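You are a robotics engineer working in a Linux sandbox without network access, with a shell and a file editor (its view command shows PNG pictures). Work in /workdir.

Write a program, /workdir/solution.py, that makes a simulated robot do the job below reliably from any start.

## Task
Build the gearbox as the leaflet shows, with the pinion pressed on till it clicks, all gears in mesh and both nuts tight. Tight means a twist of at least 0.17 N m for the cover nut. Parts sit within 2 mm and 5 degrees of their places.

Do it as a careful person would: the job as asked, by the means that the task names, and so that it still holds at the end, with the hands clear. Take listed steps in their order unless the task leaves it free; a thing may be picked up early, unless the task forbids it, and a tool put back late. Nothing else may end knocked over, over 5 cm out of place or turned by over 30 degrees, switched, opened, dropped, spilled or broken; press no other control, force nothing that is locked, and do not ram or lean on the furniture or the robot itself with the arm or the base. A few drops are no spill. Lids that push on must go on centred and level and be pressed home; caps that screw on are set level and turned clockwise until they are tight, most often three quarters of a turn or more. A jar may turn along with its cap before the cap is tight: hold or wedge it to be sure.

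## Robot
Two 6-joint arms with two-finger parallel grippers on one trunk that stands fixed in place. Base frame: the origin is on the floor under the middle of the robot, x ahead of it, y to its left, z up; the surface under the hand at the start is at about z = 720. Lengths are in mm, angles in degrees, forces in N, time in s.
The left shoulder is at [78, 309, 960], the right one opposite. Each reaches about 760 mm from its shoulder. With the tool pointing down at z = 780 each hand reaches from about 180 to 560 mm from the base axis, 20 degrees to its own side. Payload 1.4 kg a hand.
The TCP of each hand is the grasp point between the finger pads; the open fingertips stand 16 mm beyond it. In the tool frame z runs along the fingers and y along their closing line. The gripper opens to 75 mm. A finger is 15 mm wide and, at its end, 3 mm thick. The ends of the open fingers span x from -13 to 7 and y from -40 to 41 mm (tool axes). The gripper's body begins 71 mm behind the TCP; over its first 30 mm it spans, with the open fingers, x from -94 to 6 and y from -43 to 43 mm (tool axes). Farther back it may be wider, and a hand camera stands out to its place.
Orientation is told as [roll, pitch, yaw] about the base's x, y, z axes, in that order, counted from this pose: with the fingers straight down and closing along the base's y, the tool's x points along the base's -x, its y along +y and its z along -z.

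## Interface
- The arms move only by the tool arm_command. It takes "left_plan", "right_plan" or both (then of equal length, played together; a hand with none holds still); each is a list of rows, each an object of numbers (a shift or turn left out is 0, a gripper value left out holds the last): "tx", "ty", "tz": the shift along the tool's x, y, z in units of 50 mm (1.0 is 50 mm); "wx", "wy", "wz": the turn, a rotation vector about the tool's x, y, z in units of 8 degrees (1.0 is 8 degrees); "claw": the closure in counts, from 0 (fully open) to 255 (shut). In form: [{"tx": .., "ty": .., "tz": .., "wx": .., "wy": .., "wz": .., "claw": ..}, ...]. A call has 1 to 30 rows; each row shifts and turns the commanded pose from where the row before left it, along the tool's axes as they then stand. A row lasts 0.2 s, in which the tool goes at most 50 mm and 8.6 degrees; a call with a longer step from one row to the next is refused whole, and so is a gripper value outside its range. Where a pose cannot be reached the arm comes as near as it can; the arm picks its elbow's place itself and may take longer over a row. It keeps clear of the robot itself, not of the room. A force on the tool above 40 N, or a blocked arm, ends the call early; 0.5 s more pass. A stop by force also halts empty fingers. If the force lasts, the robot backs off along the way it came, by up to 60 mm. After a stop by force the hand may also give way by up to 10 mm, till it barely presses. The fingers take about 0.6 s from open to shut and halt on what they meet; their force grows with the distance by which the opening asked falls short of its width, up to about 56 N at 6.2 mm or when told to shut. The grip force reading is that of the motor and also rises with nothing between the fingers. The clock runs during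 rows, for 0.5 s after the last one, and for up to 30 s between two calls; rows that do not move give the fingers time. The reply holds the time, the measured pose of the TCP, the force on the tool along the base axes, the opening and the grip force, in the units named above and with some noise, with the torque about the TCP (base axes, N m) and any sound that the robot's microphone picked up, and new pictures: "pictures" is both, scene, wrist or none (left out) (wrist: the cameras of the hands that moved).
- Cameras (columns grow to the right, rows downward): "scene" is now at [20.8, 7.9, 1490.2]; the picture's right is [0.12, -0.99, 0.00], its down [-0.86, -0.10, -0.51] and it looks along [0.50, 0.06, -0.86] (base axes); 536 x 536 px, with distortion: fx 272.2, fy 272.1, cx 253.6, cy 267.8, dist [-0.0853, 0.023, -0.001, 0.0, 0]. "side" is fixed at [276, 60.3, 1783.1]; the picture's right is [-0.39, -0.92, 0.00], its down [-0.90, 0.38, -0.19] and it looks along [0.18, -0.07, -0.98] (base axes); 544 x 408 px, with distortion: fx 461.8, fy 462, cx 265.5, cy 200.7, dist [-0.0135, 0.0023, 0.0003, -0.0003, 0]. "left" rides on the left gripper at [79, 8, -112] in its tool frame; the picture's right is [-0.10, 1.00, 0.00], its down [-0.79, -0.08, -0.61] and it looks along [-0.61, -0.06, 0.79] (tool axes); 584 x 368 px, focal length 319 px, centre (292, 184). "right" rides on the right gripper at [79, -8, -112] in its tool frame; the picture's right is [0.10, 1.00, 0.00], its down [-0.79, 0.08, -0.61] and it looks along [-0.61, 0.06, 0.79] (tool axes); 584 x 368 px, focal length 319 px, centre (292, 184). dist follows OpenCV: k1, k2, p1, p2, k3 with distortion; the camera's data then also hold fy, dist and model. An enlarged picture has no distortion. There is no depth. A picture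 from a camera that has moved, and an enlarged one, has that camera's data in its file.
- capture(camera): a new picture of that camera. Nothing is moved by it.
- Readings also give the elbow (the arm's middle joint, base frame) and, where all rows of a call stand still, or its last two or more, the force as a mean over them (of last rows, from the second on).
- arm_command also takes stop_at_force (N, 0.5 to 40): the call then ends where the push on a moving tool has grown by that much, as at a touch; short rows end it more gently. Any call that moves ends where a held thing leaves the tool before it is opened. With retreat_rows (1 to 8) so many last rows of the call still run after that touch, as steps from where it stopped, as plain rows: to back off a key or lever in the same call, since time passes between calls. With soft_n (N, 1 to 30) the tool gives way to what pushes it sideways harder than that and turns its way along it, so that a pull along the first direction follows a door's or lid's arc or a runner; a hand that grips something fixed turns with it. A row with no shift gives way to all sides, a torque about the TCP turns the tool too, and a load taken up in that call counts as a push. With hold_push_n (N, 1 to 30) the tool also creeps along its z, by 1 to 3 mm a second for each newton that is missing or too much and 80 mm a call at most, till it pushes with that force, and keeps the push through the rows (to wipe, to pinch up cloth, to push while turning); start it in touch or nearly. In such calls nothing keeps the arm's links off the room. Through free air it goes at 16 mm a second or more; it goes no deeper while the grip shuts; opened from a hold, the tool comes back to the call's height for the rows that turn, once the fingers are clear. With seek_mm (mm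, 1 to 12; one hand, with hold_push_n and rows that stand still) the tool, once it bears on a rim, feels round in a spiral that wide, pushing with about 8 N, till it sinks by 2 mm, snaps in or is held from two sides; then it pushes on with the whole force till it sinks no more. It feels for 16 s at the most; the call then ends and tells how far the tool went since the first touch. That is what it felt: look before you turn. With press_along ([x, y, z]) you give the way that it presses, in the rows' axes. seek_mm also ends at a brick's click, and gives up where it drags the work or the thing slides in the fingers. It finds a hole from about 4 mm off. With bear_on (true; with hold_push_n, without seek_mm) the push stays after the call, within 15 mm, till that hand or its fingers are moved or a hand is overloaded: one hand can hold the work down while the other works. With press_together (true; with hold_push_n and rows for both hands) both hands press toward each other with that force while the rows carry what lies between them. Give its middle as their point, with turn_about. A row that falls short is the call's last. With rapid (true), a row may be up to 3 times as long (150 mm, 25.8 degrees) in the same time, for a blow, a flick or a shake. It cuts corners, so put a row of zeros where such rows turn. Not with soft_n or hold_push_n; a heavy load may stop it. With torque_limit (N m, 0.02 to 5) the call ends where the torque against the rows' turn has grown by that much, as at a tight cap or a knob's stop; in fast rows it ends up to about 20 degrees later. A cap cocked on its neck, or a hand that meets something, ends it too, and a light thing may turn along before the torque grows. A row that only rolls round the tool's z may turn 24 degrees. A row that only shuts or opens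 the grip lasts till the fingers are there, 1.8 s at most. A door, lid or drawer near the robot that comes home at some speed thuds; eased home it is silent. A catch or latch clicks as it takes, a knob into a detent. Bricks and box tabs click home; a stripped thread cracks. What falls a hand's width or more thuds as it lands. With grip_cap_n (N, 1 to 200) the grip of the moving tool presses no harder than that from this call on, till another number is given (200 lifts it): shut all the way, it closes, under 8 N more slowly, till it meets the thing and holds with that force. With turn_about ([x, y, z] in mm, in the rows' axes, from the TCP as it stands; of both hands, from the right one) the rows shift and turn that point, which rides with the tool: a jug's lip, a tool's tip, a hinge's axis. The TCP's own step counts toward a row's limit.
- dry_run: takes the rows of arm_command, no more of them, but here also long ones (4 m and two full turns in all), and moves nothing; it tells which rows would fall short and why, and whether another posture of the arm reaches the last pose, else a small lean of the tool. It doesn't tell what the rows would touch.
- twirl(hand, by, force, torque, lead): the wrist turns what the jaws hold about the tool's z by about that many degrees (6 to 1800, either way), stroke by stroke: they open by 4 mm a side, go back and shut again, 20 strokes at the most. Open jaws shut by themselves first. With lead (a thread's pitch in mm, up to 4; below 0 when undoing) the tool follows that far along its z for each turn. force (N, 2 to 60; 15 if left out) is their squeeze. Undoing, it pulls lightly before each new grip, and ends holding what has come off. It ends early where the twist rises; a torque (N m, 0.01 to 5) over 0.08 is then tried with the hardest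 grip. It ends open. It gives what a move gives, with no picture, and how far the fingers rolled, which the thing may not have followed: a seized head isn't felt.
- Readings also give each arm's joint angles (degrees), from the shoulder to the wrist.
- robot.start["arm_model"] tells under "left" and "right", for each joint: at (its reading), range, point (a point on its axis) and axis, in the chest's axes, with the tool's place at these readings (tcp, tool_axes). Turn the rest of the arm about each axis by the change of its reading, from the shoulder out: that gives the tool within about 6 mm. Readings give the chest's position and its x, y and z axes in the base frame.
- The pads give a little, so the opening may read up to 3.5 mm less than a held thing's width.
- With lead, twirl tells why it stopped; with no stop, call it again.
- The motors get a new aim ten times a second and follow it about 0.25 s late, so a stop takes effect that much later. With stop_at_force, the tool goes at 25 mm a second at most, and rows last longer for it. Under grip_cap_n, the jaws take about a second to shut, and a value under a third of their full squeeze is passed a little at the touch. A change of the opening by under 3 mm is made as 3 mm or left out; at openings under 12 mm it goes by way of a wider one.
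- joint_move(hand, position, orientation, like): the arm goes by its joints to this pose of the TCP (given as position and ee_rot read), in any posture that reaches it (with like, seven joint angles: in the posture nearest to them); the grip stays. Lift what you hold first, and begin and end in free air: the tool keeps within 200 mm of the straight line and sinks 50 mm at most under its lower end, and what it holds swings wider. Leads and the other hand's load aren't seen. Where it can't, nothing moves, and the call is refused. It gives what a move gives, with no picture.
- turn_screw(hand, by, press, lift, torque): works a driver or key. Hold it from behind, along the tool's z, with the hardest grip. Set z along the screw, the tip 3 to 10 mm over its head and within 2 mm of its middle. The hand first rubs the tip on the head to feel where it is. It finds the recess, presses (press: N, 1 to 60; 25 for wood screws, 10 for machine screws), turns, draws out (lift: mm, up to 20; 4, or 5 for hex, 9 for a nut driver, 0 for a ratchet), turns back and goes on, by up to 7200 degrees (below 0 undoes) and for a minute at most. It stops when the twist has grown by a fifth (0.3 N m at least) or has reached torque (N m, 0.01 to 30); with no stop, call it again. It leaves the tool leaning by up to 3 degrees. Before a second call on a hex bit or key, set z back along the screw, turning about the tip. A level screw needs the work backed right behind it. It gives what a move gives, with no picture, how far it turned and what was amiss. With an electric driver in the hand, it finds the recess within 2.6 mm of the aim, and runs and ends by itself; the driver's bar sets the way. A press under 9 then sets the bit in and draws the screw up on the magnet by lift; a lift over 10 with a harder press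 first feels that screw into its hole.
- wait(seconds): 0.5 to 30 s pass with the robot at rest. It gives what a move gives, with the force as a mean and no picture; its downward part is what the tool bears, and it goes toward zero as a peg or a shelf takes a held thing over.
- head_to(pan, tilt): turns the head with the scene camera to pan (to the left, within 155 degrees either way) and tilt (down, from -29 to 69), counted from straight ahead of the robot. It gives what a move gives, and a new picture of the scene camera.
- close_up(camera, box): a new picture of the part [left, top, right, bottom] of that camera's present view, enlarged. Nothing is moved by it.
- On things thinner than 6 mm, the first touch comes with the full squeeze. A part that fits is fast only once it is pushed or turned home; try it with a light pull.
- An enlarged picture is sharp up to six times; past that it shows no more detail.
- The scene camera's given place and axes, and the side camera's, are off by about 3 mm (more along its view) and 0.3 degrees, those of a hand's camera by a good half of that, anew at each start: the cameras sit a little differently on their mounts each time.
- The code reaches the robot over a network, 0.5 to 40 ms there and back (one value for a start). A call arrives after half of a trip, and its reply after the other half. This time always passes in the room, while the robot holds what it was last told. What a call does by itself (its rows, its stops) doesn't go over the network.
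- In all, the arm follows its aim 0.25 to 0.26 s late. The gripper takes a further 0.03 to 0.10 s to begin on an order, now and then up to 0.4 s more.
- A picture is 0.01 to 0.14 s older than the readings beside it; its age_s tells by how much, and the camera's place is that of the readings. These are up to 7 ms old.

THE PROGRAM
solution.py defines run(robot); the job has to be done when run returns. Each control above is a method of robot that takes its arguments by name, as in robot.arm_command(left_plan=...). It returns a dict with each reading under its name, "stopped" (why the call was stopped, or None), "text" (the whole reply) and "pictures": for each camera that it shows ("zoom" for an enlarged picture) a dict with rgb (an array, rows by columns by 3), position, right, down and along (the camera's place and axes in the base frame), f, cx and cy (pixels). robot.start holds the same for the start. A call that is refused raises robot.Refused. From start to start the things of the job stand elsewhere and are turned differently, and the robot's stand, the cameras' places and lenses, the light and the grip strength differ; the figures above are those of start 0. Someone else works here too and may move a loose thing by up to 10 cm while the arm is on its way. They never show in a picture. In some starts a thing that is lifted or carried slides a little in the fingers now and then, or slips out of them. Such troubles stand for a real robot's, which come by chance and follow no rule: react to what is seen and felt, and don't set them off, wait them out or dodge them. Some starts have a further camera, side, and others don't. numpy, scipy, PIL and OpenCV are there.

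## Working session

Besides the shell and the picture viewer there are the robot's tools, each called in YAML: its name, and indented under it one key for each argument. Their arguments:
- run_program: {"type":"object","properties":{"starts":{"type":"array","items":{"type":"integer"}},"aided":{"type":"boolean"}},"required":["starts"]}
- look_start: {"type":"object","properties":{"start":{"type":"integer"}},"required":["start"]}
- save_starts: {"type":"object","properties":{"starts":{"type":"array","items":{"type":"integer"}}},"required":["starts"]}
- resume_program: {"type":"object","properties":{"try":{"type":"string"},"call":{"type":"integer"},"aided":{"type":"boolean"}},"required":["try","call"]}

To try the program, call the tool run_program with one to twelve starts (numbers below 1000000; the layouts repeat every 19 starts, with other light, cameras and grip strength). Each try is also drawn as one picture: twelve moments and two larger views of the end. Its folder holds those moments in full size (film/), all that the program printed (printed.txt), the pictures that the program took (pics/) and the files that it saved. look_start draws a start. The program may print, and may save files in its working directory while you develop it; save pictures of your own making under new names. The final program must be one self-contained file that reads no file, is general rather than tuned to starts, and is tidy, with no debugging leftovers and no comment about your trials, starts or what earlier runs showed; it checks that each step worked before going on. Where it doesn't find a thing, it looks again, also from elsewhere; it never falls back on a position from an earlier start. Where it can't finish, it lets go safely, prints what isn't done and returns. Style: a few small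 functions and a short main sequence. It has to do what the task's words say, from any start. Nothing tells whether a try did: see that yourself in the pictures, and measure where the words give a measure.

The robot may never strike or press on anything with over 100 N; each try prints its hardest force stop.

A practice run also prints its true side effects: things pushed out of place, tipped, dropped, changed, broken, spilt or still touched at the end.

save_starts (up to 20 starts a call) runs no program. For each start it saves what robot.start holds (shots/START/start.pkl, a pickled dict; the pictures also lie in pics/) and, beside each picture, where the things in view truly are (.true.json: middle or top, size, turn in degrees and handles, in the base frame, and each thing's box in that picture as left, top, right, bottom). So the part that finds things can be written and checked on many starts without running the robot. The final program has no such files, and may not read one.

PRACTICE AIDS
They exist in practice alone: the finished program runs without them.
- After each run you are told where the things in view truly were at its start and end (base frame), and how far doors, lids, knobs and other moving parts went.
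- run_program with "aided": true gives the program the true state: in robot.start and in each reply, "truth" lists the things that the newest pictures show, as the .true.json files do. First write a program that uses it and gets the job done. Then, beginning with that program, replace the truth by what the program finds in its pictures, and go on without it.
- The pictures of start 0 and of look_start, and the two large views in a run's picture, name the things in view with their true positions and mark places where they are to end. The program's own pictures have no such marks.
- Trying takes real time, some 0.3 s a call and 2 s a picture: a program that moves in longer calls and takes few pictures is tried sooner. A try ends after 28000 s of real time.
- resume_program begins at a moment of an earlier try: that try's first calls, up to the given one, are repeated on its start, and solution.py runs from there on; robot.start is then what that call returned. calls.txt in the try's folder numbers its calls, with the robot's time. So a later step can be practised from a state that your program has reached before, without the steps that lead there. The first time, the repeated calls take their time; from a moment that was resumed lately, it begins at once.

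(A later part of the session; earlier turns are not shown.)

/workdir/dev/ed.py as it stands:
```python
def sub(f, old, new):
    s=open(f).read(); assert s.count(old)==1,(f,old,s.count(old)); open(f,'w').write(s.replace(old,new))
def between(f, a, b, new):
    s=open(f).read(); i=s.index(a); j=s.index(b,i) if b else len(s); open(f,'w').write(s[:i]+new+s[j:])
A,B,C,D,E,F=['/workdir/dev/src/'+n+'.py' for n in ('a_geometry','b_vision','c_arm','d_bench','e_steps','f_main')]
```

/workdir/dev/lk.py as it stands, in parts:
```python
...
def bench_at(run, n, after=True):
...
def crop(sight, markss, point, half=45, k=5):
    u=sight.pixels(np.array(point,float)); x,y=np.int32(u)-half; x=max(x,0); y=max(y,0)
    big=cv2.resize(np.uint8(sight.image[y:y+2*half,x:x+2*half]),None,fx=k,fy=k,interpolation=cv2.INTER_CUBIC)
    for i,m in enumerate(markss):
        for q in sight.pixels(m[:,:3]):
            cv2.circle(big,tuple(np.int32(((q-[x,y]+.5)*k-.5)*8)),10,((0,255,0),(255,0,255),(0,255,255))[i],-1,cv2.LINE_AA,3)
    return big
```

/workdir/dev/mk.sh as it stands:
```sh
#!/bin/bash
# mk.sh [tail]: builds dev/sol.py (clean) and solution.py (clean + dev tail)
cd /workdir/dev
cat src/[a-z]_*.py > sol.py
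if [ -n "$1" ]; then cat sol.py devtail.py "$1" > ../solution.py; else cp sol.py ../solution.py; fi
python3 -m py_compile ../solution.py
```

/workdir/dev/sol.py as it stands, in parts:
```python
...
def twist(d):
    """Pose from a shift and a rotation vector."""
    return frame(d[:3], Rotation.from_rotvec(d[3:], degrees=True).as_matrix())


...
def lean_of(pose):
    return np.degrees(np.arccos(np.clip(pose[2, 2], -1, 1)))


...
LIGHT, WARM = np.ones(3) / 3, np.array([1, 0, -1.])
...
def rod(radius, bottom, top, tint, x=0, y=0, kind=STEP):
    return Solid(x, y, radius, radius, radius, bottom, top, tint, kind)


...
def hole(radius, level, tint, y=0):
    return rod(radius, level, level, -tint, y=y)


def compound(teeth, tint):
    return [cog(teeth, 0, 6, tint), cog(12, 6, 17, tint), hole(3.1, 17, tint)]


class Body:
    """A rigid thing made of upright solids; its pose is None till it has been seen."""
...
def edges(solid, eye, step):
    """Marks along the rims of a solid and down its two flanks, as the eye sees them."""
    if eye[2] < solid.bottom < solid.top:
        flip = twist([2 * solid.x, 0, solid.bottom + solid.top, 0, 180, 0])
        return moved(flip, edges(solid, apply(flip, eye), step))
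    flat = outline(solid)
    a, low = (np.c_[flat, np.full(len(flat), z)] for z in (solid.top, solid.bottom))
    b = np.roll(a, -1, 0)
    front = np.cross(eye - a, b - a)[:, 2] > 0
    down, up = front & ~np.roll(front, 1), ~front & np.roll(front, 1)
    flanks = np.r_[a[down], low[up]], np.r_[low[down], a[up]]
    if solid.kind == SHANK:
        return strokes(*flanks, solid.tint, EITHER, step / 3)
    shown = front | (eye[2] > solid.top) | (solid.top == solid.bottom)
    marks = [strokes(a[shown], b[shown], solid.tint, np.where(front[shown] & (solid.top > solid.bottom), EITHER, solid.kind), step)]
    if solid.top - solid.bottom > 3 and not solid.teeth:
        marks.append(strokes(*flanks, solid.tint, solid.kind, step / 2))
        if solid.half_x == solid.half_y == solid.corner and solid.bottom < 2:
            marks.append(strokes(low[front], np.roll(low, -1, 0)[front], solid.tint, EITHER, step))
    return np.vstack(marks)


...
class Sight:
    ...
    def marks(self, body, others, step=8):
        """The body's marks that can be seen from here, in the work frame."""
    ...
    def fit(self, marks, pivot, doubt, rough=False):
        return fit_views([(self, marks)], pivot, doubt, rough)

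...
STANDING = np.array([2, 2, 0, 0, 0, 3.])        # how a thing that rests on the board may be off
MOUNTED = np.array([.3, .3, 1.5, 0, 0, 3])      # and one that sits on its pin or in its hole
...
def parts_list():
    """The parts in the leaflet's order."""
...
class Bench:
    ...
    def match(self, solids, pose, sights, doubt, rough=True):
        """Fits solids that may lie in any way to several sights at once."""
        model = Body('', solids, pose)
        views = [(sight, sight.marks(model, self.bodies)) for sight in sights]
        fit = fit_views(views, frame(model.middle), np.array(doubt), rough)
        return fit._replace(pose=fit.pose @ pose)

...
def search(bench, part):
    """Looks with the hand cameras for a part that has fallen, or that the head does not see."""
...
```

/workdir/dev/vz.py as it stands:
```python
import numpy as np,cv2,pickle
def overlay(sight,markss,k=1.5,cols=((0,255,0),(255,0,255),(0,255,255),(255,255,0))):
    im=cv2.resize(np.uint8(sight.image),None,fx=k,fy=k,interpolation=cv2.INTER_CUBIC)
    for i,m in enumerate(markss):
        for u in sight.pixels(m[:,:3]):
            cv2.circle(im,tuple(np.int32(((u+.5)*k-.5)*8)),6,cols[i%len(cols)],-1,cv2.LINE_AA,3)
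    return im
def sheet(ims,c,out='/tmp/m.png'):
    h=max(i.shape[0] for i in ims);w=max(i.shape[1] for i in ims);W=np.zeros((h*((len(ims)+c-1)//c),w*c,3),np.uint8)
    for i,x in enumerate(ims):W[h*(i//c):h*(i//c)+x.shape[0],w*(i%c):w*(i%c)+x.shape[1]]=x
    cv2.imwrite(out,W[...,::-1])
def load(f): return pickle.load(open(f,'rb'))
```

```bash
cd /workdir/runs; cat > /tmp/h.py <<'E'
import re,glob,numpy as np
for f in sorted(glob.glob('02[6-9]*/dev.log')+glob.glob('03[2-9]*/dev.log')):
    part=None; rows=[]
    for l in open(f):
        if l.startswith('====='): part=l.split(' left')[0].split(' right')[0][6:]; k=0
        m=re.search(r'hold q([\d.]+)/([\d.]+) (SLID)? change \[(.*?)\] mid \[(.*?)\] foot (\S+) lean (\S+) true \((.*?)\)',l)
        if m:
            ch=np.array(m[4].split(),float); mid=np.array(m[5].split(),float); t=np.array(m[8].split(','),float)
            err=np.r_[mid-t[:2],float(m[6])-t[2]]
            if abs(ch[2])>1.2 or np.abs(err).max()>2.2 or t[4]>4 or float(m[1])<.4: print(f[:12],'%-12s'%part,k,m[1],m[2],m[3] or '',ch[:3],'err',err.round(1),'lean',m[7],t[4])
            k+=1
E
python3 /tmp/h.py
```

```text
026_start19/ cover        1 0.53 0.52  [-0.14 -0.13  0.  ] err [-0.1  0.5  2.2] lean 1.0 1.0
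026_start21/ axle         3 0.00 0.00  [-0.   -0.04  1.39] err [ 0.1  0.3 -0.2] lean 0.2 0.0
026_start21/ pillar       3 0.54 0.61  [-0.04  0.61  4.02] err [-0.4  0.7  3.4] lean 0.7 0.0
026_start21/ pillar       4 0.74 0.64  [ 0.05 -0.48 -2.98] err [0.3 0.4 0.4] lean 0.7 1.0
026_start22/ axle         0 0.36 0.44  [ 0.15 -0.03  0.09] err [-5.3  3.6  3.1] lean 0.1 1.0
026_start22/ axle         1 0.62 0.68  [ 0.68 -0.39  2.63] err [-6.   2.7  5.6] lean 1.3 1.0
026_start22/ axle         2 0.72 0.70  [ 0.16 -0.13 -0.54] err [-5.8  2.6  5. ] lean 0.4 2.0
026_start22/ axle         3 0.61 0.63  [-1.64  0.53 -1.75] err [-5.7  2.7  3.2] lean 2.9 2.0
026_start22/ axle         4 0.66 0.69  [ 0.54 -0.15 -0.03] err [-5.6  2.5  3.6] lean 0.0 1.0
026_start22/ axle         5 0.63 0.70  [ 0.86 -0.45  2.04] err [-5.4  2.2  4.8] lean 3.0 2.0
026_start22/ axle         6 0.68 0.77  [ 0.61 -0.32 -2.76] err [-4.4  2.   2.3] lean 0.6 1.0
026_start22/ axle         7 0.74 0.77  [ 0.93 -0.46  0.53] err [-3.9  1.7  3.6] lean 0.5 1.0
026_start22/ axle         8 0.68 0.68  [-4.01  1.69  2.12] err [-7.5  3.3  5.2] lean 1.3 2.0
026_start22/ axle         9 0.58 0.60  [ 0.17  0.29 -0.68] err [-7.6  3.6  4.1] lean 1.2 1.0
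026_start22/ axle         10 0.61 0.64  [ 0.   -0.06  0.14] err [-6.6  3.2  4.2] lean 1.3 1.0
026_start22/ axle         11 0.67 0.71  [ 0.05  0.1  -0.09] err [-7.2  3.1  4.1] lean 1.8 1.0
026_start22/ axle         12 0.61 0.64  [0.   0.05 0.07] err [-6.   3.4  4.1] lean 2.1 1.0
026_start22/ axle         13 0.62 0.60  [-0.1  -0.26  0.06] err [-7.4  1.8  4.1] lean 2.4 1.0
026_start22/ axle         14 0.61 0.64  [0.03 0.06 0.07] err [-6.5  4.   4.2] lean 2.4 1.0
026_start22/ axle         15 0.69 0.72  [ 0.65 -0.47  0.14] err [-6.8  2.3  5. ] lean 0.5 4.0
026_start22/ axle         16 0.68 0.74  [-0.04  0.09  0.05] err [-6.8  3.   4.7] lean 0.4 4.0
026_start22/ axle         17 0.77 0.80  [ 0.12 -0.17  0.29] err [-6.7  2.6  5.7] lean 0.3 4.0
026_start22/ axle         18 0.77 0.79  [-1.01  0.45 -0.57] err [-6.4  2.4  4.7] lean 0.9 5.0
026_start22/ axle         19 0.72 0.78  [ 1.3  -0.68 -2.82] err [-5.3  2.1  1.8] lean 0.8 4.0
026_start22/ axle         20 0.79 0.80  [-0.23  0.12  1.68] err [-5.2  1.8  3.7] lean 0.8 4.0
026_start22/ axle         21 0.67 0.69  [-2.09  1.01  2.25] err [-7.8  3.1  5.5] lean 1.2 3.0
026_start22/ axle         22 0.70 0.64  [-0.37  0.25  0.46] err [-4.8  2.5  5.1] lean 1.9 10.0
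026_start22/ axle         23 0.66 0.68  [-0.07 -0.09  0.27] err [-4.7  2.5  6. ] lean 2.7 12.0
026_start22/ axle         24 0.77 0.83  [-0.06 -0.06 -0.06] err [-4.4  1.5  5.8] lean 2.8 12.0
026_start22/ axle         25 0.66 0.66  [0.03 0.03 0.07] err [-4.4  2.2  5.8] lean 2.9 12.0
026_start22/ axle         26 0.65 0.76  [ 0.05  0.02 -0.09] err [-3.9  1.4  5.7] lean 3.1 12.0
026_start22/ axle         27 0.73 0.71  [-0.05 -0.06  0.19] err [-3.9  2.8  5.9] lean 3.0 12.0
026_start22/ axle         28 0.51 0.71  [-0.02  0.14 -2.16] err [-4.6  1.8  3.6] lean 0.3 14.0
026_start22/ axle         29 0.58 0.72  [-0.12 -0.13  0.33] err [-4.1  1.6  3.5] lean 0.5 15.0
026_start22/ axle         30 0.49 0.70  [ 0.09  0.08 -0.  ] err [-4.3  1.8  4. ] lean 0.5 14.0
026_start22/ axle         31 0.55 0.80  [ 0.15 -0.13  0.06] err [-3.7  1.3  3.8] lean 0.3 14.0
026_start22/ axle         32 0.65 0.77  [-0.23  0.09  1.84] err [-4.5  1.8  5.7] lean 0.1 14.0
026_start22/ axle         33 0.77 0.81  [ 0.   -0.03 -1.97] err [-4.2  1.9  4.1] lean 0.3 14.0
026_start22/ axle         34 0.52 0.71  [ 0.1   0.1  -0.04] err [-4.3  2.   4.1] lean 0.4 14.0
026_start22/ axle         35 0.70 0.80  [ 1.4  -0.75  1.04] err [-2.8  1.5  5.2] lean 0.1 13.0
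026_start22/ axle         36 0.61 0.72  [-0.15  0.04 -1.92] err [-3.3  1.8  3.2] lean 1.2 14.0
026_start22/ axle         37 0.56 0.73  [ 0.17 -0.    0.01] err [-2.9  1.1  2.9] lean 1.0 12.0
026_start22/ axle         38 0.53 0.70  [-4.44  2.01  0.51] err [-6.1  2.8  3.8] lean 1.9 13.0
026_start22/ axle         39 0.76 0.75  [ 5.89 -2.8   0.41] err [-1.3  1.   3.6] lean 0.9 12.0
026_start22/ axle         40 0.61 0.66  [-0.42  0.26 -0.26] err [-1.1  1.4  3.7] lean 0.8 12.0
026_start22/ axle         41 0.65 0.72  [-6.    2.68  0.08] err [-7.   3.4  3.5] lean 0.2 13.0
026_start22/ axle         42 0.56 0.62  [ 0.11 -0.03  0.17] err [-6.6  3.9  4.1] lean 0.1 13.0
026_start22/ axle         43 0.69 0.81  [ 3.24 -1.54  2.15] err [-4.  2.  6.] lean 0.2 14.0
026_start22/ axle         44 0.72 0.79  [ 0.01  0.02 -0.26] err [-3.3  2.2  5.9] lean 0.3 13.0
026_start22/ axle         45 0.59 0.68  [ 0.14  0.02 -1.87] err [-3.2  1.8  4.1] lean 0.2 13.0
026_start26/ axle         2 0.81 0.79  [ 0.78  0.27 -1.36] err [ 0.6 -0.3 -1.3] lean 0.9 1.0
026_start26/ axle         3 0.81 0.72  [-0.5  -0.4   1.32] err [ 0.4 -0.2 -0.2] lean 0.9 1.0
028_start101 axle         0 0.37 0.47  [ 0.05  0.12 -0.01] err [-0.2 -0.4  0. ] lean 0.0 0.0
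028_start101 nut          0 0.40 0.74 SLID [ 3.65  0.8  -4.21] err [ 3.8  0.8 -4.2] lean 3.4 1.0
028_start107 axle         0 0.30 0.36  [-0.02  0.1  -0.03] err [ 0.2 -0.   0. ] lean 0.1 0.0
032_start200 axle         3 0.55 0.67  [-0.24  0.09 -1.63] err [ 0.2 -0.5 -1.7] lean 0.6 1.0
032_start200 axle         3 0.00 0.00  [ 0.06 -0.03  0.06] err [-0.  -0.7 -0.3] lean 0.3 0.0
032_start200 cover        3 0.61 0.62  [-0.01  0.02  0.49] err [0.5 0.3 3.6] lean 2.0 2.0
032_start200 cover        4 0.64 0.65  [ 0.04  0.01 -0.6 ] err [ 0.5 -0.   6.6] lean 3.3 4.0
032_start200 cover        5 0.60 0.64  [-0.04 -0.02 -0.12] err [-0.2 -0.6  2.7] lean 1.2 1.0
032_start200 cover        6 0.61 0.63  [ 0.01 -0.02 -0.06] err [-0.2 -0.7  3.1] lean 1.3 2.0
032_start203 axle         0 0.27 0.27  [0. 0. 0.] err [-0.  -0.4  0. ] lean 0.4 1.0
032_start203 axle         1 0.65 0.68  [-0.01 -0.21 -2.  ] err [ 0.2 -0.5 -1.8] lean 0.5 0.0
032_start203 axle         2 0.84 0.84  [0.   0.21 1.44] err [ 0.2  0.4 -0.8] lean 0.3 0.0
032_start203 axle         3 0.44 0.44  [-0.02 -0.04 -1.49] err [ 0.1 -0.5 -2.1] lean 0.1 0.0
032_start203 axle         0 0.34 0.34  [-0.02 -0.08  0.02] err [ 0.1 -0.2 -1. ] lean 0.1 0.0
032_start203 axle         2 0.82 0.82  [0.1  0.34 2.16] err [0.2 0.4 0.1] lean 0.2 1.0
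032_start203 axle         4 0.70 0.80  [ 0.36 -0.42 -1.91] err [-0.4  0.1 -1.7] lean 0.6 1.0
032_start203 axle         1 0.30 0.35  [0. 0. 0.] err [-0.5 -0.1 -0.5] lean 0.5 0.0
032_start203 axle         3 0.00 0.00  [ 0.29 -0.27  0.43] err [ 0.1  0.2 -0.1] lean 0.2 0.0
032_start204 pinion       1 0.39 0.54  [-0.03 -0.    0.09] err [0.3 0.7 0.6] lean 0.3 1.0
032_start204 axle         0 0.35 0.35  [-0.05 -0.08  0.02] err [-0.  -0.5  0. ] lean 0.3 0.0
032_start204 axle         1 0.27 0.41  [0. 0. 0.] err [-0.3  0.  -0.2] lean 0.7 1.0
032_start204 axle         2 0.77 0.81  [-0.65  0.63 -1.68] err [-0.3  0.4 -1.9] lean 1.0 1.0
032_start204 axle         3 0.65 0.67  [ 0.7  -0.59  2.23] err [-0.2 -0.2 -0.1] lean 0.7 1.0
032_start204 axle         2 0.70 0.78  [ 0.56  0.37 -1.91] err [ 0.3  0.2 -2.2] lean 0.9 1.0
032_start204 axle         3 0.00 0.00  [0.19 0.07 2.69] err [ 0.2  0.3 -0.3] lean 0.1 0.0
032_start204 pillar       2 0.65 0.73  [ 0.04  0.05 -1.28] err [-0.1  0.  -0.2] lean 0.5 0.0
032_start204 pillar       3 0.76 0.78  [-0.18 -0.02  1.55] err [-0.6 -0.3  0.9] lean 0.1 0.0
032_start204 nut          1 0.37 0.58 SLID [ 3.29 -0.83 -3.59] err [ 2.8 -0.6 -3.7] lean 1.9 1.0
032_start204 nut          2 0.68 0.69  [-0.06  0.01 -0.26] err [ 3.7 -1.5 -3.6] lean 0.5 2.0
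032_start206 axle         1 0.64 0.69  [ 0.84 -0.52 -1.75] err [ 0.2 -0.8 -2.1] lean 1.6 0.0
032_start206 axle         2 0.63 0.63  [-1.21  1.07 -0.51] err [-0.5 -0.1 -2.2] lean 1.6 1.0
032_start206 axle         3 0.88 0.89  [ 0.47 -0.45  2.12] err [-0.   0.1 -0.2] lean 0.3 0.0
032_start206 pillar       3 0.73 0.82  [ 0.02 -0.11  1.53] err [-0.4  0.2  0.8] lean 0.3 1.0
032_start207 axle         2 0.79 0.84  [-0.9   0.69 -2.9 ] err [-0.9  0.  -3. ] lean 1.3 1.0
032_start207 axle         3 0.60 0.66  [ 0.92 -0.59  3.87] err [-0.5 -0.3  0.4] lean 1.2 1.0
032_start207 axle         1 0.73 0.82  [-0.62  0.17 -3.2 ] err [-0.2  0.6 -3.7] lean 0.6 0.0
032_start207 axle         2 0.86 0.84  [ 0.36 -0.03  2.89] err [-0.2  0.4  0.1] lean 0.8 1.0
032_start207 axle         1 0.68 0.72  [ 0.14 -0.3  -1.91] err [ 0.3  0.2 -1.8] lean 0.6 0.0
032_start207 axle         2 0.64 0.66  [-0.32  0.25  1.73] err [0.4 0.4 0.1] lean 0.2 0.0
032_start207 axle         4 0.69 0.65  [ 0.29 -0.13 -1.78] err [ 0.   0.6 -2.2] lean 0.5 1.0
032_start207 pillar       3 0.74 0.93  [-0.04 -0.07  1.21] err [-0.3  0.1  0.6] lean 0.7 1.0
032_start207 nut          1 0.40 0.69 SLID [ 4.18 -1.35 -2.4 ] err [ 4.1 -0.7 -2.5] lean 2.2 0.0
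032_start207 nut          2 0.63 0.66  [ 0.08 -0.03 -0.03] err [ 4.3 -0.9 -1.1] lean 0.5 3.0
032_start207 nut          0 0.59 0.59  [-0.03 -0.06 -0.01] err [ 0.5 -0.4  9. ] lean 38.1 32.0
032_start207 nut          1 0.65 0.65  [-0.    0.01  0.01] err [-0.4 -0.9  1.4] lean 0.4 6.0
032_start207 nut          2 0.61 0.61  [-0.02  0.    0.07] err [-0.  -0.8  1.3] lean 0.2 6.0
032_start208 pillar       3 0.70 0.77  [0.01 0.11 1.63] err [0.2 0.1 2. ] lean 0.3 1.0
032_start208 pillar       4 0.82 0.80  [-0.09  0.05 -2.18] err [ 0.7 -0.1 -0.2] lean 0.3 1.0
032_start208 cover        1 0.59 0.59  [ 0.01  0.08 -0.05] err [ 0.3 -0.2  3.6] lean 2.6 3.0
032_start208 cover        2 0.63 0.64  [0.13 0.2  0.27] err [0.3 0.6 3.3] lean 1.9 2.0
032_start208 cover        3 0.60 0.61  [-0.05 -0.03 -0.  ] err [0.9 0.5 2.5] lean 1.0 1.0
032_start208 cover        6 0.62 0.62  [0.01 0.08 0.12] err [0.1 0.3 2.3] lean 1.1 1.0
```

```bash
cd /workdir/dev; cat > v1.py <<'E'
from lk import *
ims=[]
for run,n,i in [('032_start207',494,11),('032_start207',506,11),('032_start207',521,11),('032_start207',541,12),('032_start204',449,11),('032_start204',459,11)]:
    b,a,s,pic=bench_at(run,n); p=b.parts[i]; b.bodies
    ims.append(np.vstack([crop(s,[],p.middle,40,4),crop(s,[s.marks(p,b.bodies)],p.middle,40,4)]))
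cv2.imwrite('/tmp/m.png',np.hstack(ims)[...,::-1])
E
python3 v1.py; cd ../runs; grep -h "refind nut" 032*/dev.log | awk '{print $3}' | sort | uniq -c | awk '{printf "%s:%s ", $2,$1}'; echo; n=$(grep -n "SETBACK" 032_start204/dev.log | head -1 | cut -d: -f1); sed -n "$((n-10)),+22p" 032_start204/dev.log | cut -c1-200
```

```text
q0.00:1 q0.09:1 q0.18:1 q0.23:1 q0.24:2 q0.30:2 q0.31:2 q0.32:2 q0.33:2 q0.34:2 q0.35:1 q0.37:2 q0.38:6 q0.39:10 q0.40:8 q0.41:6 q0.42:9 q0.43:11 q0.44:9 q0.45:12 q0.46:7 q0.47:10 q0.48:3 q0.49:5 q0.50:8 q0.51:8 q0.52:5 q0.53:11 q0.54:2 q0.55:7 q0.56:5 q0.57:9 q0.58:6 q0.59:5 q0.60:6 q0.61:4 q0.62:3 q0.63:4 q0.64:1 q0.66:2 q0.68:2 q0.69:2 q0.71:3 q0.72:1 q0.73:1 q0.74:1 q0.75:1 q0.77:1 
===== axle right tilt 10 heading 55
-- pick
[124 172] move n16 want [ 92.68  23.83  -5.97 -28.56  -0.49  18.21] err [-0.02 -0.38 -0.14 -0.08 -0.07 -0.  ] mm [0.96 1.48 2.81] 
[125 172] look r q0.73 sd0.25 corr [ 0.54 -2.04  0.55  0.01 -0.19  0.04] tip [-123.35    9.63  116.82]
[126 174] move n5 want [ 0.25  4.42  4.13 -7.85 -0.02  0.3 ] err [-0.06 -0.2  -0.15  0.18  0.02 -0.1 ] mm [0.8  0.21 1.75] 
[127 174] look r q0.77 sd0.17 corr [0.42 0.39 0.01 0.   0.01 0.13] tip [-123.65   10.67   75.64]
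    refind axle q0.56 [-124.75   10.08    3.     -0.      0.      1.07] 
[128 176] move n2 want [ 0.09  2.11  1.88 -3.83  0.01  0.25] err [-0.01 -0.37  0.56 -0.36 -0.01 -0.26] mm [-0.51 -1.1   0.11] 
[129 176] look r q0.76 sd0.16 corr [ 0.24 -0.05  0.01 -0.02  0.01 -0.08] tip [-124.98    8.96   55.99]
    refind axle q0.37 [-124.9    10.21    3.     -0.     -0.      0.96] NOT THERE
SETBACK in pick the axle is not where it was
-- recover
[129 176] STATE recover
[130 178] move n5 want [-0.09 -5.63 -6.1  11.73 -0.01 -0.08] err [-0.05  0.45 -0.24  0.49  0.01 -0.12] mm [-0.43 -1.44 -1.69] 
[131 181] move n15 want [-92.81 -24.41   4.89  28.89   0.46 -18.02] err [-0.09 -0.33  0.56 -0.08 -0.09  0.02] mm [-1.79  1.31 -0.94] 
-- fetch
[133 181] STATE fetch
===== axle right tilt 10 heading 55
-- pick
[134 189] move n16 want [ 93.    24.63  -5.71 -29.    -0.38  18.33] err [-0.15 -0.3   0.05 -0.37  0.02 -0.24] mm [1.99 0.76 1.54] 
[135 189] look r q0.75 sd0.25 corr [-0.63 -0.08 -0.05  0.09  0.03 -0.11] tip [-123.37   10.88  114.97]
[136 191] move n5 want [ 0.18  4.03  4.25 -7.61  0.05  0.14] err [-0.06 -0.17  0.04  0.13  0.3   0.06] mm [ 0.74 -1.06  0.83] 
[137 191] look r q0.76 sd0.17 corr [ 0.57  0.09 -0.02 -0.11 -0.06  0.13] tip [-123.45    9.05   74.69]
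```

View /tmp/m.png

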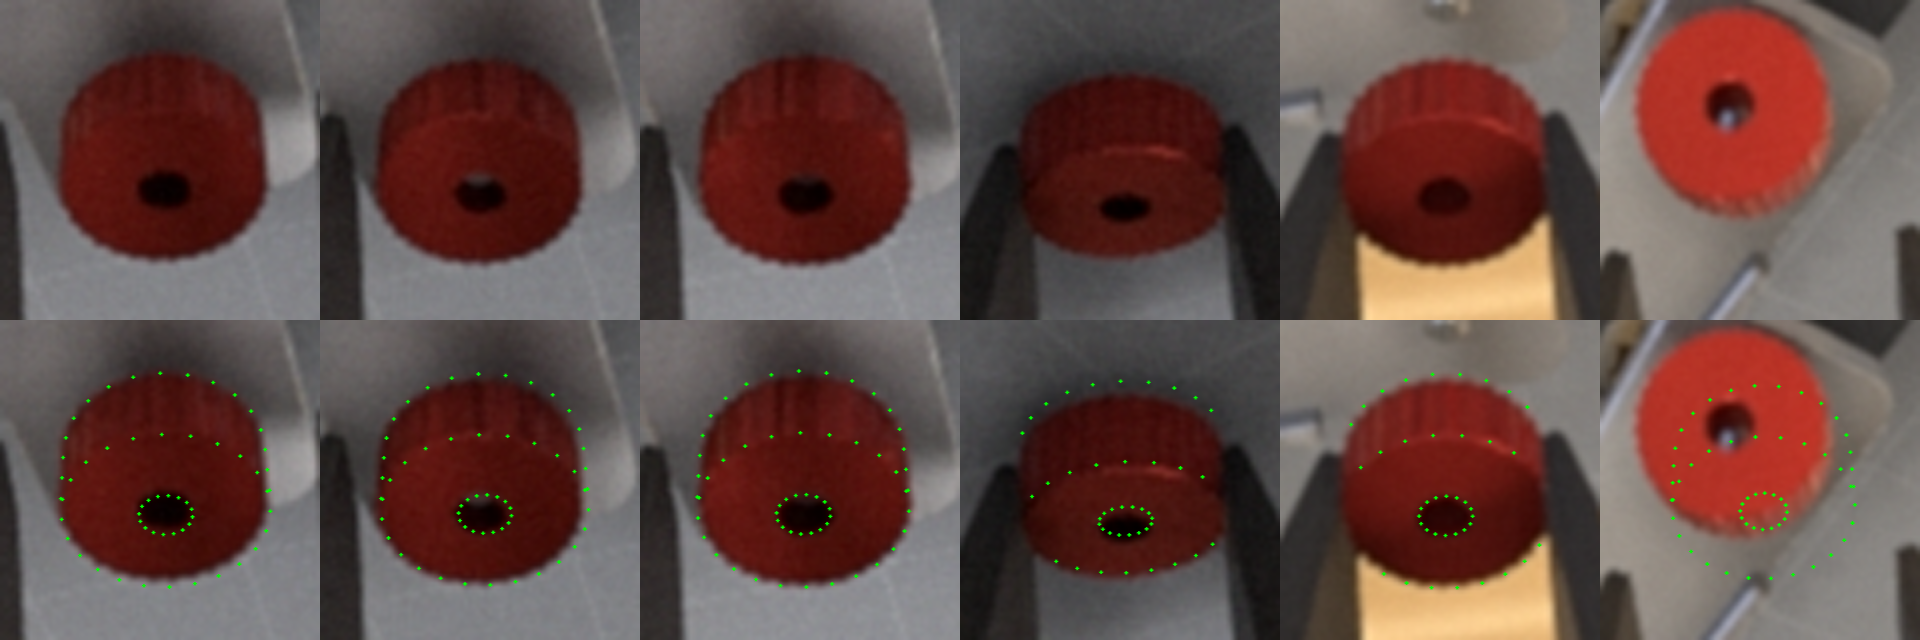

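```bash
cd /workdir/dev; cat > v2.py <<'E'
"""collects the looks at each kind of part"""
from lk import *
import re,glob,sys
def collect(name, runs='03[2-9]*'):
    out=[]
    for f in sorted(glob.glob('../runs/%s/dev.log'%runs)):
        run=f.split('/')[2]; n=None; cur=None
        for l in open(f):
            m=re.match(r'\[(\d+) \d+\] look',l)
            if m: n=int(m[1]); continue
            if l.startswith('['): n=None
            m=re.search(r'refind %s q([\d.]+) \[(.*?)\]'%name,l)
            if m and n and 'NOT THERE' not in l: out.append((run,n,'rest',np.array(m[2].split(),float)))
            if '    hold' in l and n: out.append((run,n,'held',None))
    res=[]
    for run,n,kind,d in out:
        if kind=='held':
            st=pickle.load(open('../runs/%s/lk/%03d.pkl'%(run,n),'rb'))[5]
            ld=[a['load'] for a in st['arms'] if a['load'] is not None]
            if not ld or parts_list()[ld[0]].name!=name: continue
        b,a,s,pic=bench_at(run,n)
        if kind=='held': p=a.load; b.bodies; pose=p.pose
        else:
            pose=twist(d); p=min([p for p in b.parts if p.name==name and p.pose is not None],key=lambda p:norm(p.pose[:3,3]-d[:3]))
            if lean_of(pose)>3: continue
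            if norm(pose[:2,3]-p.seat[:2,3])<3: kind='seat'
        res.append((run,n,kind,s,pose,[x for x in b.bodies if x is not p]))
    return res
def score(data, solids):
    rows={}
    for run,n,kind,s,pose,others in data:
        m=Body('',solids,pose); doubt={'rest':STANDING,'seat':MOUNTED,'held':np.array([.4,.4,2,.5,.5,1])}[kind]
        for k in range(2):
            f=s.fit(s.marks(m,others),m.pose,doubt,False); m.pose=f.pose@m.pose
        rows.setdefault(kind,[]).append([f.quality,*(m.pose-pose)[:3,3]])
    return ' | '.join('%s n%d q %.2f p5 %.2f min %.2f dz %.2f+-%.2f dxy %.2f'%(k,len(v),v[:,0].mean(),np.percentile(v[:,0],5),v[:,0].min(),v[:,3].mean(),v[:,3].std(),norm(v[:,1:3],axis=1).mean()) for k,v in ((k,np.array(v)) for k,v in sorted(rows.items())))
if __name__=='__main__':
    data=collect('nut')
    for t in ([1.4,-.42,-.28],[1,-1,0],[1,-1.3,0],[1,-1,-.3],[1,-1.5,0],[.7,-1.2,0],[1.4,-1.8,0]):
        print(t, score(data,[rod(11.7,1.5,12,np.array(t)),hole(3,12,LIGHT)]))
E
python3 v2.py
```

```text
[1.4, -0.42, -0.28] held n24 q 0.54 p5 0.40 min 0.39 dz 0.08+-0.28 dxy 0.14 | rest n35 q 0.63 p5 0.48 min 0.41 dz -0.00+-0.00 dxy 0.02 | seat n162 q 0.48 p5 0.38 min 0.31 dz -0.06+-0.09 dxy 0.09
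[1, -1, 0] held n24 q 0.53 p5 0.39 min 0.35 dz 0.00+-0.26 dxy 0.17 | rest n35 q 0.71 p5 0.63 min 0.41 dz -0.00+-0.00 dxy 0.17 | seat n162 q 0.60 p5 0.46 min 0.41 dz -0.36+-0.24 dxy 0.19
[1, -1.3, 0] held n24 q 0.60 p5 0.44 min 0.37 dz -0.07+-0.30 dxy 0.18 | rest n35 q 0.70 p5 0.61 min 0.42 dz -0.00+-0.00 dxy 0.21 | seat n162 q 0.64 p5 0.51 min 0.45 dz -0.47+-0.28 dxy 0.21
[1, -1, -0.3] held n24 q 0.60 p5 0.44 min 0.36 dz -0.07+-0.30 dxy 0.18 | rest n35 q 0.70 p5 0.61 min 0.41 dz -0.00+-0.00 dxy 0.21 | seat n162 q 0.64 p5 0.51 min 0.45 dz -0.46+-0.28 dxy 0.21
[1, -1.5, 0] held n24 q 0.62 p5 0.45 min 0.38 dz -0.09+-0.31 dxy 0.19 | rest n35 q 0.69 p5 0.59 min 0.42 dz -0.00+-0.00 dxy 0.22 | seat n162 q 0.66 p5 0.53 min 0.47 dz -0.50+-0.31 dxy 0.21
[0.7, -1.2, 0] held n24 q 0.64 p5 0.47 min 0.41 dz -0.09+-0.30 dxy 0.19 | rest n35 q 0.68 p5 0.57 min 0.42 dz -0.00+-0.00 dxy 0.22 | seat n162 q 0.66 p5 0.53 min 0.47 dz -0.50+-0.33 dxy 0.22
[1.4, -1.8, 0] held n24 q 0.60 p5 0.44 min 0.37 dz -0.07+-0.30 dxy 0.18 | rest n35 q 0.70 p5 0.61 min 0.42 dz -0.00+-0.00 dxy 0.21 | seat n162 q 0.64 p5 0.51 min 0.46 dz -0.46+-0.28 dxy 0.21
```

```bash
cd /workdir/dev; cat > v3.py <<'E'
from v2 import *
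data=collect('nut'); data=[d for i,d in enumerate(data) if d[2]!='seat' or i%3==0]
t=np.array([1,-1.5,0])
for r,bo,to,h in [(11.7,1.5,12,3),(11.5,1.5,12,3),(11.3,1.5,12,3),(11.5,1,12,3),(11.5,2,12,3),(11.5,2.5,12,3),(11.5,2,11.5,3),(11.5,2,12,2.7),(11.5,2,12,2.5),(11.3,1,12,2.7),(11.3,2,12,2.7),(11.5,0,12,2.7)]:
    print((r,bo,to,h), score(data,[rod(r,bo,to,t),hole(h,to,LIGHT)]))
E
python3 v3.py
```

```text
(11.7, 1.5, 12, 3) held n24 q 0.62 p5 0.45 min 0.38 dz -0.09+-0.31 dxy 0.19 | rest n35 q 0.69 p5 0.59 min 0.42 dz -0.00+-0.00 dxy 0.22 | seat n53 q 0.66 p5 0.53 min 0.52 dz -0.52+-0.26 dxy 0.22
(11.5, 1.5, 12, 3) held n24 q 0.69 p5 0.53 min 0.44 dz -0.13+-0.33 dxy 0.23 | rest n35 q 0.70 p5 0.58 min 0.42 dz 0.00+-0.00 dxy 0.19 | seat n53 q 0.72 p5 0.65 min 0.58 dz -0.42+-0.32 dxy 0.18
(11.3, 1.5, 12, 3) held n24 q 0.74 p5 0.64 min 0.53 dz -0.10+-0.35 dxy 0.24 | rest n35 q 0.66 p5 0.59 min 0.42 dz 0.00+-0.00 dxy 0.35 | seat n53 q 0.72 p5 0.65 min 0.56 dz -0.20+-0.30 dxy 0.18
(11.5, 1, 12, 3) held n24 q 0.62 p5 0.47 min 0.44 dz -0.14+-0.34 dxy 0.17 | rest n35 q 0.65 p5 0.56 min 0.42 dz 0.00+-0.00 dxy 0.19 | seat n53 q 0.67 p5 0.59 min 0.57 dz -0.40+-0.32 dxy 0.16
(11.5, 2, 12, 3) held n24 q 0.76 p5 0.59 min 0.58 dz -0.15+-0.34 dxy 0.13 | rest n35 q 0.74 p5 0.67 min 0.30 dz 0.00+-0.00 dxy 0.18 | seat n53 q 0.75 p5 0.67 min 0.64 dz -0.42+-0.32 dxy 0.15
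(11.5, 2.5, 12, 3) held n24 q 0.76 p5 0.59 min 0.58 dz -0.15+-0.34 dxy 0.13 | rest n35 q 0.74 p5 0.66 min 0.31 dz 0.00+-0.00 dxy 0.18 | seat n53 q 0.75 p5 0.67 min 0.64 dz -0.42+-0.32 dxy 0.14
(11.5, 2, 11.5, 3) held n24 q 0.76 p5 0.59 min 0.58 dz 0.34+-0.34 dxy 0.14 | rest n35 q 0.72 p5 0.65 min 0.30 dz 0.00+-0.00 dxy 0.57 | seat n53 q 0.75 p5 0.67 min 0.64 dz 0.06+-0.32 dxy 0.14
(11.5, 2, 12, 2.7) held n24 q 0.74 p5 0.59 min 0.58 dz -0.12+-0.40 dxy 0.12 | rest n35 q 0.78 p5 0.73 min 0.30 dz 0.00+-0.00 dxy 0.18 | seat n53 q 0.79 p5 0.71 min 0.67 dz -0.33+-0.30 dxy 0.15
(11.5, 2, 12, 2.5) held n24 q 0.67 p5 0.54 min 0.54 dz -0.22+-0.46 dxy 0.14 | rest n35 q 0.73 p5 0.66 min 0.30 dz 0.00+-0.00 dxy 0.20 | seat n53 q 0.74 p5 0.65 min 0.61 dz -0.38+-0.31 dxy 0.16
(11.3, 1, 12, 2.7) held n24 q 0.65 p5 0.55 min 0.54 dz -0.05+-0.36 dxy 0.17 | rest n35 q 0.65 p5 0.58 min 0.42 dz 0.00+-0.00 dxy 0.31 | seat n53 q 0.71 p5 0.63 min 0.60 dz -0.14+-0.29 dxy 0.15
(11.3, 2, 12, 2.7) held n24 q 0.75 p5 0.61 min 0.60 dz -0.05+-0.38 dxy 0.13 | rest n35 q 0.69 p5 0.62 min 0.30 dz 0.00+-0.00 dxy 0.27 | seat n53 q 0.76 p5 0.68 min 0.64 dz -0.14+-0.29 dxy 0.16
(11.5, 0, 12, 2.7) held n24 q 0.58 p5 0.46 min 0.45 dz -0.12+-0.40 dxy 0.11 | rest n35 q 0.66 p5 0.60 min 0.43 dz 0.00+-0.00 dxy 0.23 | seat n53 q 0.67 p5 0.62 min 0.60 dz -0.32+-0.30 dxy 0.15
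```

```bash
cd /workdir/dev; python3 - <<'E'
from ed import *
sub(A,"solid.bottom < 2:","solid.bottom < 5:")
E
./mk.sh x0.py; cat > v3.py <<'E'
from v2 import *
data=collect('nut'); data=[d for i,d in enumerate(data) if d[2]!='seat' or i%3==0]
t=np.array([1,-1.5,0])
for r,bo,to,h in [(11.5,2,12,2.8),(11.5,2.5,12,2.8),(11.5,3,12,2.8),(11.5,3.5,12,2.8),(11.5,4,12,2.8),(11.4,2.5,12,2.8),(11.4,3,12,2.8),(11.4,2,12,2.8)]:
    print((r,bo,to,h), score(data,[rod(r,bo,to,t),hole(h,to,LIGHT)]))
for name in ('red gear','yellow gear','white gear','blue gear','pinion','pillar','axle','cover'):
    data=collect(name); p=[p for p in parts_list() if p.name==name][0]
    print(name, score(data,p.solids))
    if name=='red gear': print('   new', score(data,compound(32,t)))
E
python3 v3.py
```

```text
(11.5, 2, 12, 2.8) held n24 q 0.77 p5 0.65 min 0.59 dz -0.05+-0.33 dxy 0.17 | rest n35 q 0.79 p5 0.72 min 0.38 dz 0.00+-0.00 dxy 0.22 | seat n53 q 0.81 p5 0.72 min 0.68 dz -0.34+-0.30 dxy 0.17
(11.5, 2.5, 12, 2.8) held n24 q 0.78 p5 0.69 min 0.63 dz -0.07+-0.34 dxy 0.16 | rest n35 q 0.80 p5 0.69 min 0.38 dz 0.00+-0.00 dxy 0.22 | seat n53 q 0.79 p5 0.69 min 0.63 dz -0.34+-0.34 dxy 0.20
(11.5, 3, 12, 2.8) held n24 q 0.72 p5 0.66 min 0.58 dz -0.15+-0.35 dxy 0.14 | rest n35 q 0.75 p5 0.61 min 0.38 dz 0.00+-0.00 dxy 0.23 | seat n53 q 0.74 p5 0.65 min 0.59 dz -0.34+-0.33 dxy 0.18
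(11.5, 3.5, 12, 2.8) held n24 q 0.65 p5 0.57 min 0.57 dz -0.22+-0.34 dxy 0.13 | rest n35 q 0.70 p5 0.60 min 0.39 dz 0.00+-0.00 dxy 0.22 | seat n53 q 0.69 p5 0.61 min 0.58 dz -0.34+-0.32 dxy 0.16
(11.5, 4, 12, 2.8) held n24 q 0.62 p5 0.52 min 0.50 dz -0.13+-0.34 dxy 0.13 | rest n35 q 0.67 p5 0.59 min 0.40 dz 0.00+-0.00 dxy 0.21 | seat n53 q 0.67 p5 0.60 min 0.57 dz -0.33+-0.32 dxy 0.15
(11.4, 2.5, 12, 2.8) held n24 q 0.78 p5 0.71 min 0.61 dz -0.07+-0.32 dxy 0.16 | rest n35 q 0.74 p5 0.64 min 0.38 dz 0.00+-0.00 dxy 0.21 | seat n53 q 0.77 p5 0.66 min 0.62 dz -0.20+-0.33 dxy 0.24
(11.4, 3, 12, 2.8) held n24 q 0.70 p5 0.64 min 0.58 dz -0.13+-0.28 dxy 0.16 | rest n35 q 0.69 p5 0.59 min 0.38 dz 0.00+-0.00 dxy 0.22 | seat n53 q 0.71 p5 0.63 min 0.60 dz -0.21+-0.32 dxy 0.21
(11.4, 2, 12, 2.8) held n24 q 0.79 p5 0.69 min 0.64 dz -0.04+-0.35 dxy 0.18 | rest n35 q 0.76 p5 0.71 min 0.38 dz 0.00+-0.00 dxy 0.24 | seat n53 q 0.80 p5 0.72 min 0.68 dz -0.23+-0.32 dxy 0.19
red gear held n19 q 0.58 p5 0.53 min 0.51 dz 0.32+-0.29 dxy 0.27 | rest n23 q 0.62 p5 0.53 min 0.51 dz 0.00+-0.00 dxy 0.02 | seat n12 q 0.65 p5 0.55 min 0.53 dz 0.43+-0.15 dxy 0.33
   new held n19 q 0.43 p5 0.37 min 0.34 dz -0.25+-0.24 dxy 0.20 | rest n23 q 0.46 p5 0.40 min 0.39 dz 0.00+-0.00 dxy 0.29 | seat n12 q 0.41 p5 0.31 min 0.28 dz -0.51+-0.87 dxy 0.25
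yellow gear held n25 q 0.60 p5 0.53 min 0.51 dz 0.41+-0.23 dxy 0.35 | rest n18 q 0.64 p5 0.51 min 0.50 dz 0.00+-0.00 dxy 0.01 | seat n12 q 0.67 p5 0.55 min 0.51 dz 0.46+-0.23 dxy 0.32
white gear held n20 q 0.58 p5 0.51 min 0.50 dz 0.28+-0.22 dxy 0.25 | rest n18 q 0.69 p5 0.59 min 0.54 dz 0.00+-0.00 dxy 0.01 | seat n11 q 0.71 p5 0.60 min 0.59 dz 0.42+-0.24 dxy 0.34
blue gear held n18 q 0.60 p5 0.52 min 0.52 dz 0.46+-0.26 dxy 0.32 | rest n19 q 0.62 p5 0.48 min 0.45 dz 0.00+-0.00 dxy 0.01 | seat n6 q 0.60 p5 0.53 min 0.52 dz 0.36+-0.20 dxy 0.28
pinion held n21 q 0.63 p5 0.41 min 0.40 dz 0.18+-0.25 dxy 0.12 | rest n21 q 0.68 p5 0.57 min 0.55 dz 0.00+-0.00 dxy 0.02 | seat n10 q 0.67 p5 0.59 min 0.58 dz 0.05+-0.07 dxy 0.06
pillar held n40 q 0.73 p5 0.54 min 0.47 dz 0.04+-0.61 dxy 0.21 | rest n36 q 0.67 p5 0.59 min 0.56 dz -0.00+-0.00 dxy 0.01 | seat n12 q 0.75 p5 0.60 min 0.59 dz 0.06+-0.07 dxy 0.08
axle held n58 q 0.69 p5 0.24 min 0.00 dz 0.08+-0.56 dxy 0.16 | rest n59 q 0.65 p5 0.52 min 0.43 dz -0.00+-0.00 dxy 0.11 | seat n18 q 0.75 p5 0.69 min 0.68 dz 0.01+-0.03 dxy 0.02
cover held n37 q 0.57 p5 0.51 min 0.49 dz -0.04+-0.30 dxy 0.21 | rest n20 q 0.63 p5 0.57 min 0.54 dz 0.00+-0.00 dxy 0.00 | seat n6 q 0.65 p5 0.58 min 0.58 dz 0.05+-0.14 dxy 0.19
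```

```bash
cd /workdir/runs; for s in 200 208; do n=$(grep -n "===== cover" 032_start$s/dev.log | head -1 | cut -d: -f1); m=$(grep -n "===== nut" 032_start$s/dev.log | head -1 | cut -d: -f1); sed -n "$n,${m}p" 032_start$s/dev.log | awk '/^-- offer$/{p=1} p||/=====/' | grep -v " move n\|STATE" | sed 's/corr \[[^]]*\]//; s/tip \[[^]]*\]//; s/  */ /g' | cut -c1-170; echo; done
```

```text
===== cover left tilt 18 heading -90
-- offer
[365 494] look l q0.93 sd0.27 load [ -1.65 -3.97 119.99 -0.69 0.71 0.19]
 hold q0.56/0.56 change [ 0.02 -0.13 -0.02 -0.09 0.02 -0.09] mid [-1.57 -4.02] foot 120.0 lean 1.1 true (-2.0, -4.0, 118.0, -90.0, 2)
-- offer -> 0
-- enter
[367 496] look l q0.92 sd0.23 load [ 2.39 1.31 98.84 0.2 -0.33 -0.05]
 hold q0.60/0.60 change [ 0.04 -0.12 -0.13 -0.06 -0.01 0.01] mid [2.4 1.18] foot 98.7 lean 0.4 true (2.0, 1.0, 98.0, -90.0, 1)
-- feel
[370 501] press 5 at [-0.67 -2.95 90.02 -0.59 -0.04 -0.07] F[1.7, -0.5, 6.3] T[-0.06, 0.0, 0.02] 
[371 501] look l q0.92 sd0.21 load [-0.08 -3.47 92.11 -0.89 -0.23 -0.13]
-- feel -> False
[372 503] press 0 at [ 0.35 -4.26 93.62 -1.05 -0.46 -0.18] F[-0.1, 1.1, 0.3] T[-0.03, 0.01, -0.02] 
[374 504] look l q0.93 sd0.23 load [-1.56 -0.9 97.06 -0.1 0.28 -0.12]
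 hold q0.61/0.62 change [-0.01 0.02 0.49 -1.92 -0. -0.08] mid [-1.54 -0.7 ] foot 97.6 lean 2.0 true (-2.0, -1.0, 94.0, -90.0, 2)
-- feel
[376 507] press 5 at [-2.48 -0.04 85.94 0.94 0.85 0.55] F[3.3, -1.5, 1.1] T[0.13, -0.03, 0.06] 
[377 507] look l q0.92 sd0.21 load [-1.75 0.39 86.32 1.03 0.64 0.46]
-- feel -> True
-- lower
[379 510] press 5 at [-1.04 1.18 81.93 0.63 -0.45 0.53] F[2.2, -2.0, 4.2] T[0.23, 0.02, 0.01] 
[380 510] look l q0.89 sd0.21 load [-1.51 0.26 82.24 0.61 -0.46 0.39]
 hold q0.64/0.65 change [ 0.04 0.01 -0.6 2.7 0.03 0.2 ] mid [-1.5 -0.02] foot 81.6 lean 3.3 true (-2.0, 0.0, 75.0, -89.0, 4)
[382 514] press 5 at [-1.17 0.91 85.32 0.6 -0.77 0.78] F[0.2, -0.9, 3.2] T[0.26, 0.01, -0.04] 
[383 514] look l q0.90 sd0.20 load [-1.13 0.44 85.79 0.52 -0.79 0.8 ]
 hold q0.60/0.64 change [-0.04 -0.02 -0.12 0.31 -0. -0.02] mid [-1.24 0.35] foot 85.7 lean 1.2 true (-1.0, 1.0, 83.0, -89.0, 1)
[385 517] press 5 at [-0.79 0.61 85.37 0.85 -0.73 0.82] F[1.2, -1.1, 4.9] T[0.29, 0.01, 0.03] 
[386 517] look l q0.90 sd0.20 load [-1.21 0.42 85.2 0.82 -0.63 0.75]
 hold q0.61/0.63 change [ 0.01 -0.02 -0.06 0.27 0.01 -0. ] mid [-1.25 0.31] foot 85.1 lean 1.3 true (-1.0, 1.0, 82.0, -89.0, 2)
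SETBACK in lower the cover does not go down
-- recover
-- put_on
-- offer
[389 519] look l q0.94 sd0.26 load [ -0.03 0.01 117.06 0.06 -0.12 0.46]
 hold q0.57/0.58 change [-0.03 0.09 0.08 0.03 0.01 0. ] mid [-0.08 0.09] foot 117.1 lean 0.1 true (0.0, 0.0, 116.0, -89.0, 1)
-- offer -> 0
-- enter
[391 521] look l q0.93 sd0.24 load [ 0.16 0.29 105.22 -0.03 -0. 0.16]
 hold q0.56/0.57 change [ 0.01 -0.08 -0.07 -0.02 -0. -0.02] mid [0.17 0.22] foot 105.1 lean 0.1 true (0.0, 1.0, 105.0, -90.0, 0)
-- feel
[393 525] press 5 at [-1.7 1.33 75.86 0.72 1.24 -0.07] F[-0.9, 0.4, 0.2] T[-0.18, -0.04, 0.05] 
[394 525] look l q0.89 sd0.19 load [-0.76 0.49 75.96 0.6 1.02 -0.11]
-- feel -> True
-- lower
[396 528] press 5 at [ 1.38 -1.17 73.85 -0.13 -0.05 -0.05] F[-0.9, 1.7, 4.3] T[-0.16, -0.01, 0.01] 
[397 528] look l q0.88 sd0.18 load [ 0.82 -1.03 74.63 -0.05 0. -0.12]
 hold q0.64/0.69 change [ 0.03 -0.04 0.05 -0.48 -0.01 0.05] mid [ 0.85 -1.02] foot 74.7 lean 0.5 true (1.0, -1.0, 75.0, -90.0, 0)
-- release
[398 530] press 0 at [ 1.36 -2.27 76.55 -0.67 -0.27 -0.16] F[4.2, -1.4, 1.9] T[0.17, 0.06, 0.01] 
[399 531] open 41 -> 40.6 0.0 
[401 533] look l q0.86 sd0.21 
 refind cover q0.75 [ 0.78 -0.31 75.33 0. 0. -0.12] 
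 height cover 0.33 (1.0, -1.0, 75.0, -90.0, 0)
-- build_in
-- fetch
===== nut left tilt 10 heading -0

===== cover left tilt 40 heading -90
-- offer
[399 517] look l q0.74 sd0.45 load [ 7.46 -5.33 133.65 -1.05 -2.35 0.52]
 hold q0.59/0.59 change [ 0.01 0.08 -0.05 0.09 -0.04 0.11] mid [ 7.27 -5.17] foot 133.6 lean 2.6 true (7.0, -5.0, 130.0, -89.0, 3)
-- offer -> 0
-- enter
[401 520] look l q0.31/0.78 sd0.34 load [-6.96 -0.65 94. -0.45 1.46 -0.3 ]
 hold q0.63/0.64 change [ 0.13 0.2 0.27 -0.71 0.02 -0.05] mid [-6.7 -0.35] foot 94.3 lean 1.9 true (-7.0, -1.0, 91.0, -90.0, 2)
[403 521] look l q0.84 sd0.25 load [-1.15 2.65 96.53 0.73 0.71 0.11]
 hold q0.60/0.61 change [-0.05 -0.03 -0. -0.01 -0. -0.03] mid [-1.13 2.55] foot 96.5 lean 1.0 true (-2.0, 2.0, 94.0, -90.0, 1)
[405 522] look l q0.82 sd0.27 load [-3.84 0.68 95.4 0.09 0.49 0.07]
 hold q0.61/0.62 change [ 0.06 -0.03 0.01 -0.06 0. 0.02] mid [-3.74 0.65] foot 95.4 lean 0.5 true (-4.0, 0.0, 95.0, -90.0, 0)
[409 529] press 0 at [ 3.93 -1.81 95.67 -0.49 -0.7 -0.29] F[2.5, -1.0, -1.5] T[0.02, -0.01, 0.01] 
[411 530] look l q0.83 sd0.35 load [ 2.05 0.35 116.17 -0.14 -1.69 -0.1 ]
 hold q0.61/0.61 change [-0.08 -0.16 -0. -0.22 0.02 -0.02] mid [1.82 0.22] foot 116.2 lean 1.7 true (2.0, 0.0, 115.0, -90.0, 2)
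[413 532] look l q0.83 sd0.27 load [ 0.1 -2.87 94.21 -0.75 0.04 0.11]
 hold q0.62/0.62 change [ 0.01 0.08 0.12 -0.39 -0.01 0.01] mid [ 0.11 -2.69] foot 94.3 lean 1.1 true (0.0, -3.0, 92.0, -90.0, 1)
[415 533] look l q0.84 sd0.26 load [-2.42 2.75 97.99 0.89 0.85 0.15]
 hold q0.62/0.62 change [ 0.01 0.11 0.07 0.01 -0. -0.01] mid [-2.33 2.78] foot 98.1 lean 1.2 true (-2.0, 2.0, 96.0, -90.0, 1)
-- feel
[419 540] press 5 at [-1.22 2.52 75.01 0.82 1.1 0.07] F[4.1, -0.7, 1.0] T[-0.3, -0.05, 0.06] 
[420 540] look l q0.80 sd0.18 load [-0.83 1.11 75.27 0.65 1.04 0. ]
-- feel -> True
-- lower
[422 542] press 5 at [-1.98 1.74 74.13 0.51 0.52 0.25] F[1.5, -0.3, 1.4] T[-0.08, -0.02, 0.0] 
[423 542] look l q0.81 sd0.18 load [ 0.23 1.02 75.05 0.52 0.51 0.24]
 hold q0.58/0.40 change [-0.02 -0.11 0.19 -0.68 0. -0.04] mid [0.25 0.92] foot 75.2 lean 0.5 true (0.0, 1.0, 75.0, -90.0, 0)
-- release
[424 544] press 0 at [ 0.57 0.78 75.5 -0.23 0.3 0.2 ] F[-1.9, -0.6, -0.7] T[0.02, -0.02, 0.0] 
[425 545] open 41 -> 40.5 0.0 
[427 547] look l q0.26/0.82 sd0.28 
 refind cover q0.58 [ 0.07 0.29 75.04 -0. -0. 0.06] 
 height cover 0.04 (0.0, 1.0, 75.0, -90.0, 0)
-- build_in
-- fetch
===== nut left tilt 25 heading 0
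```

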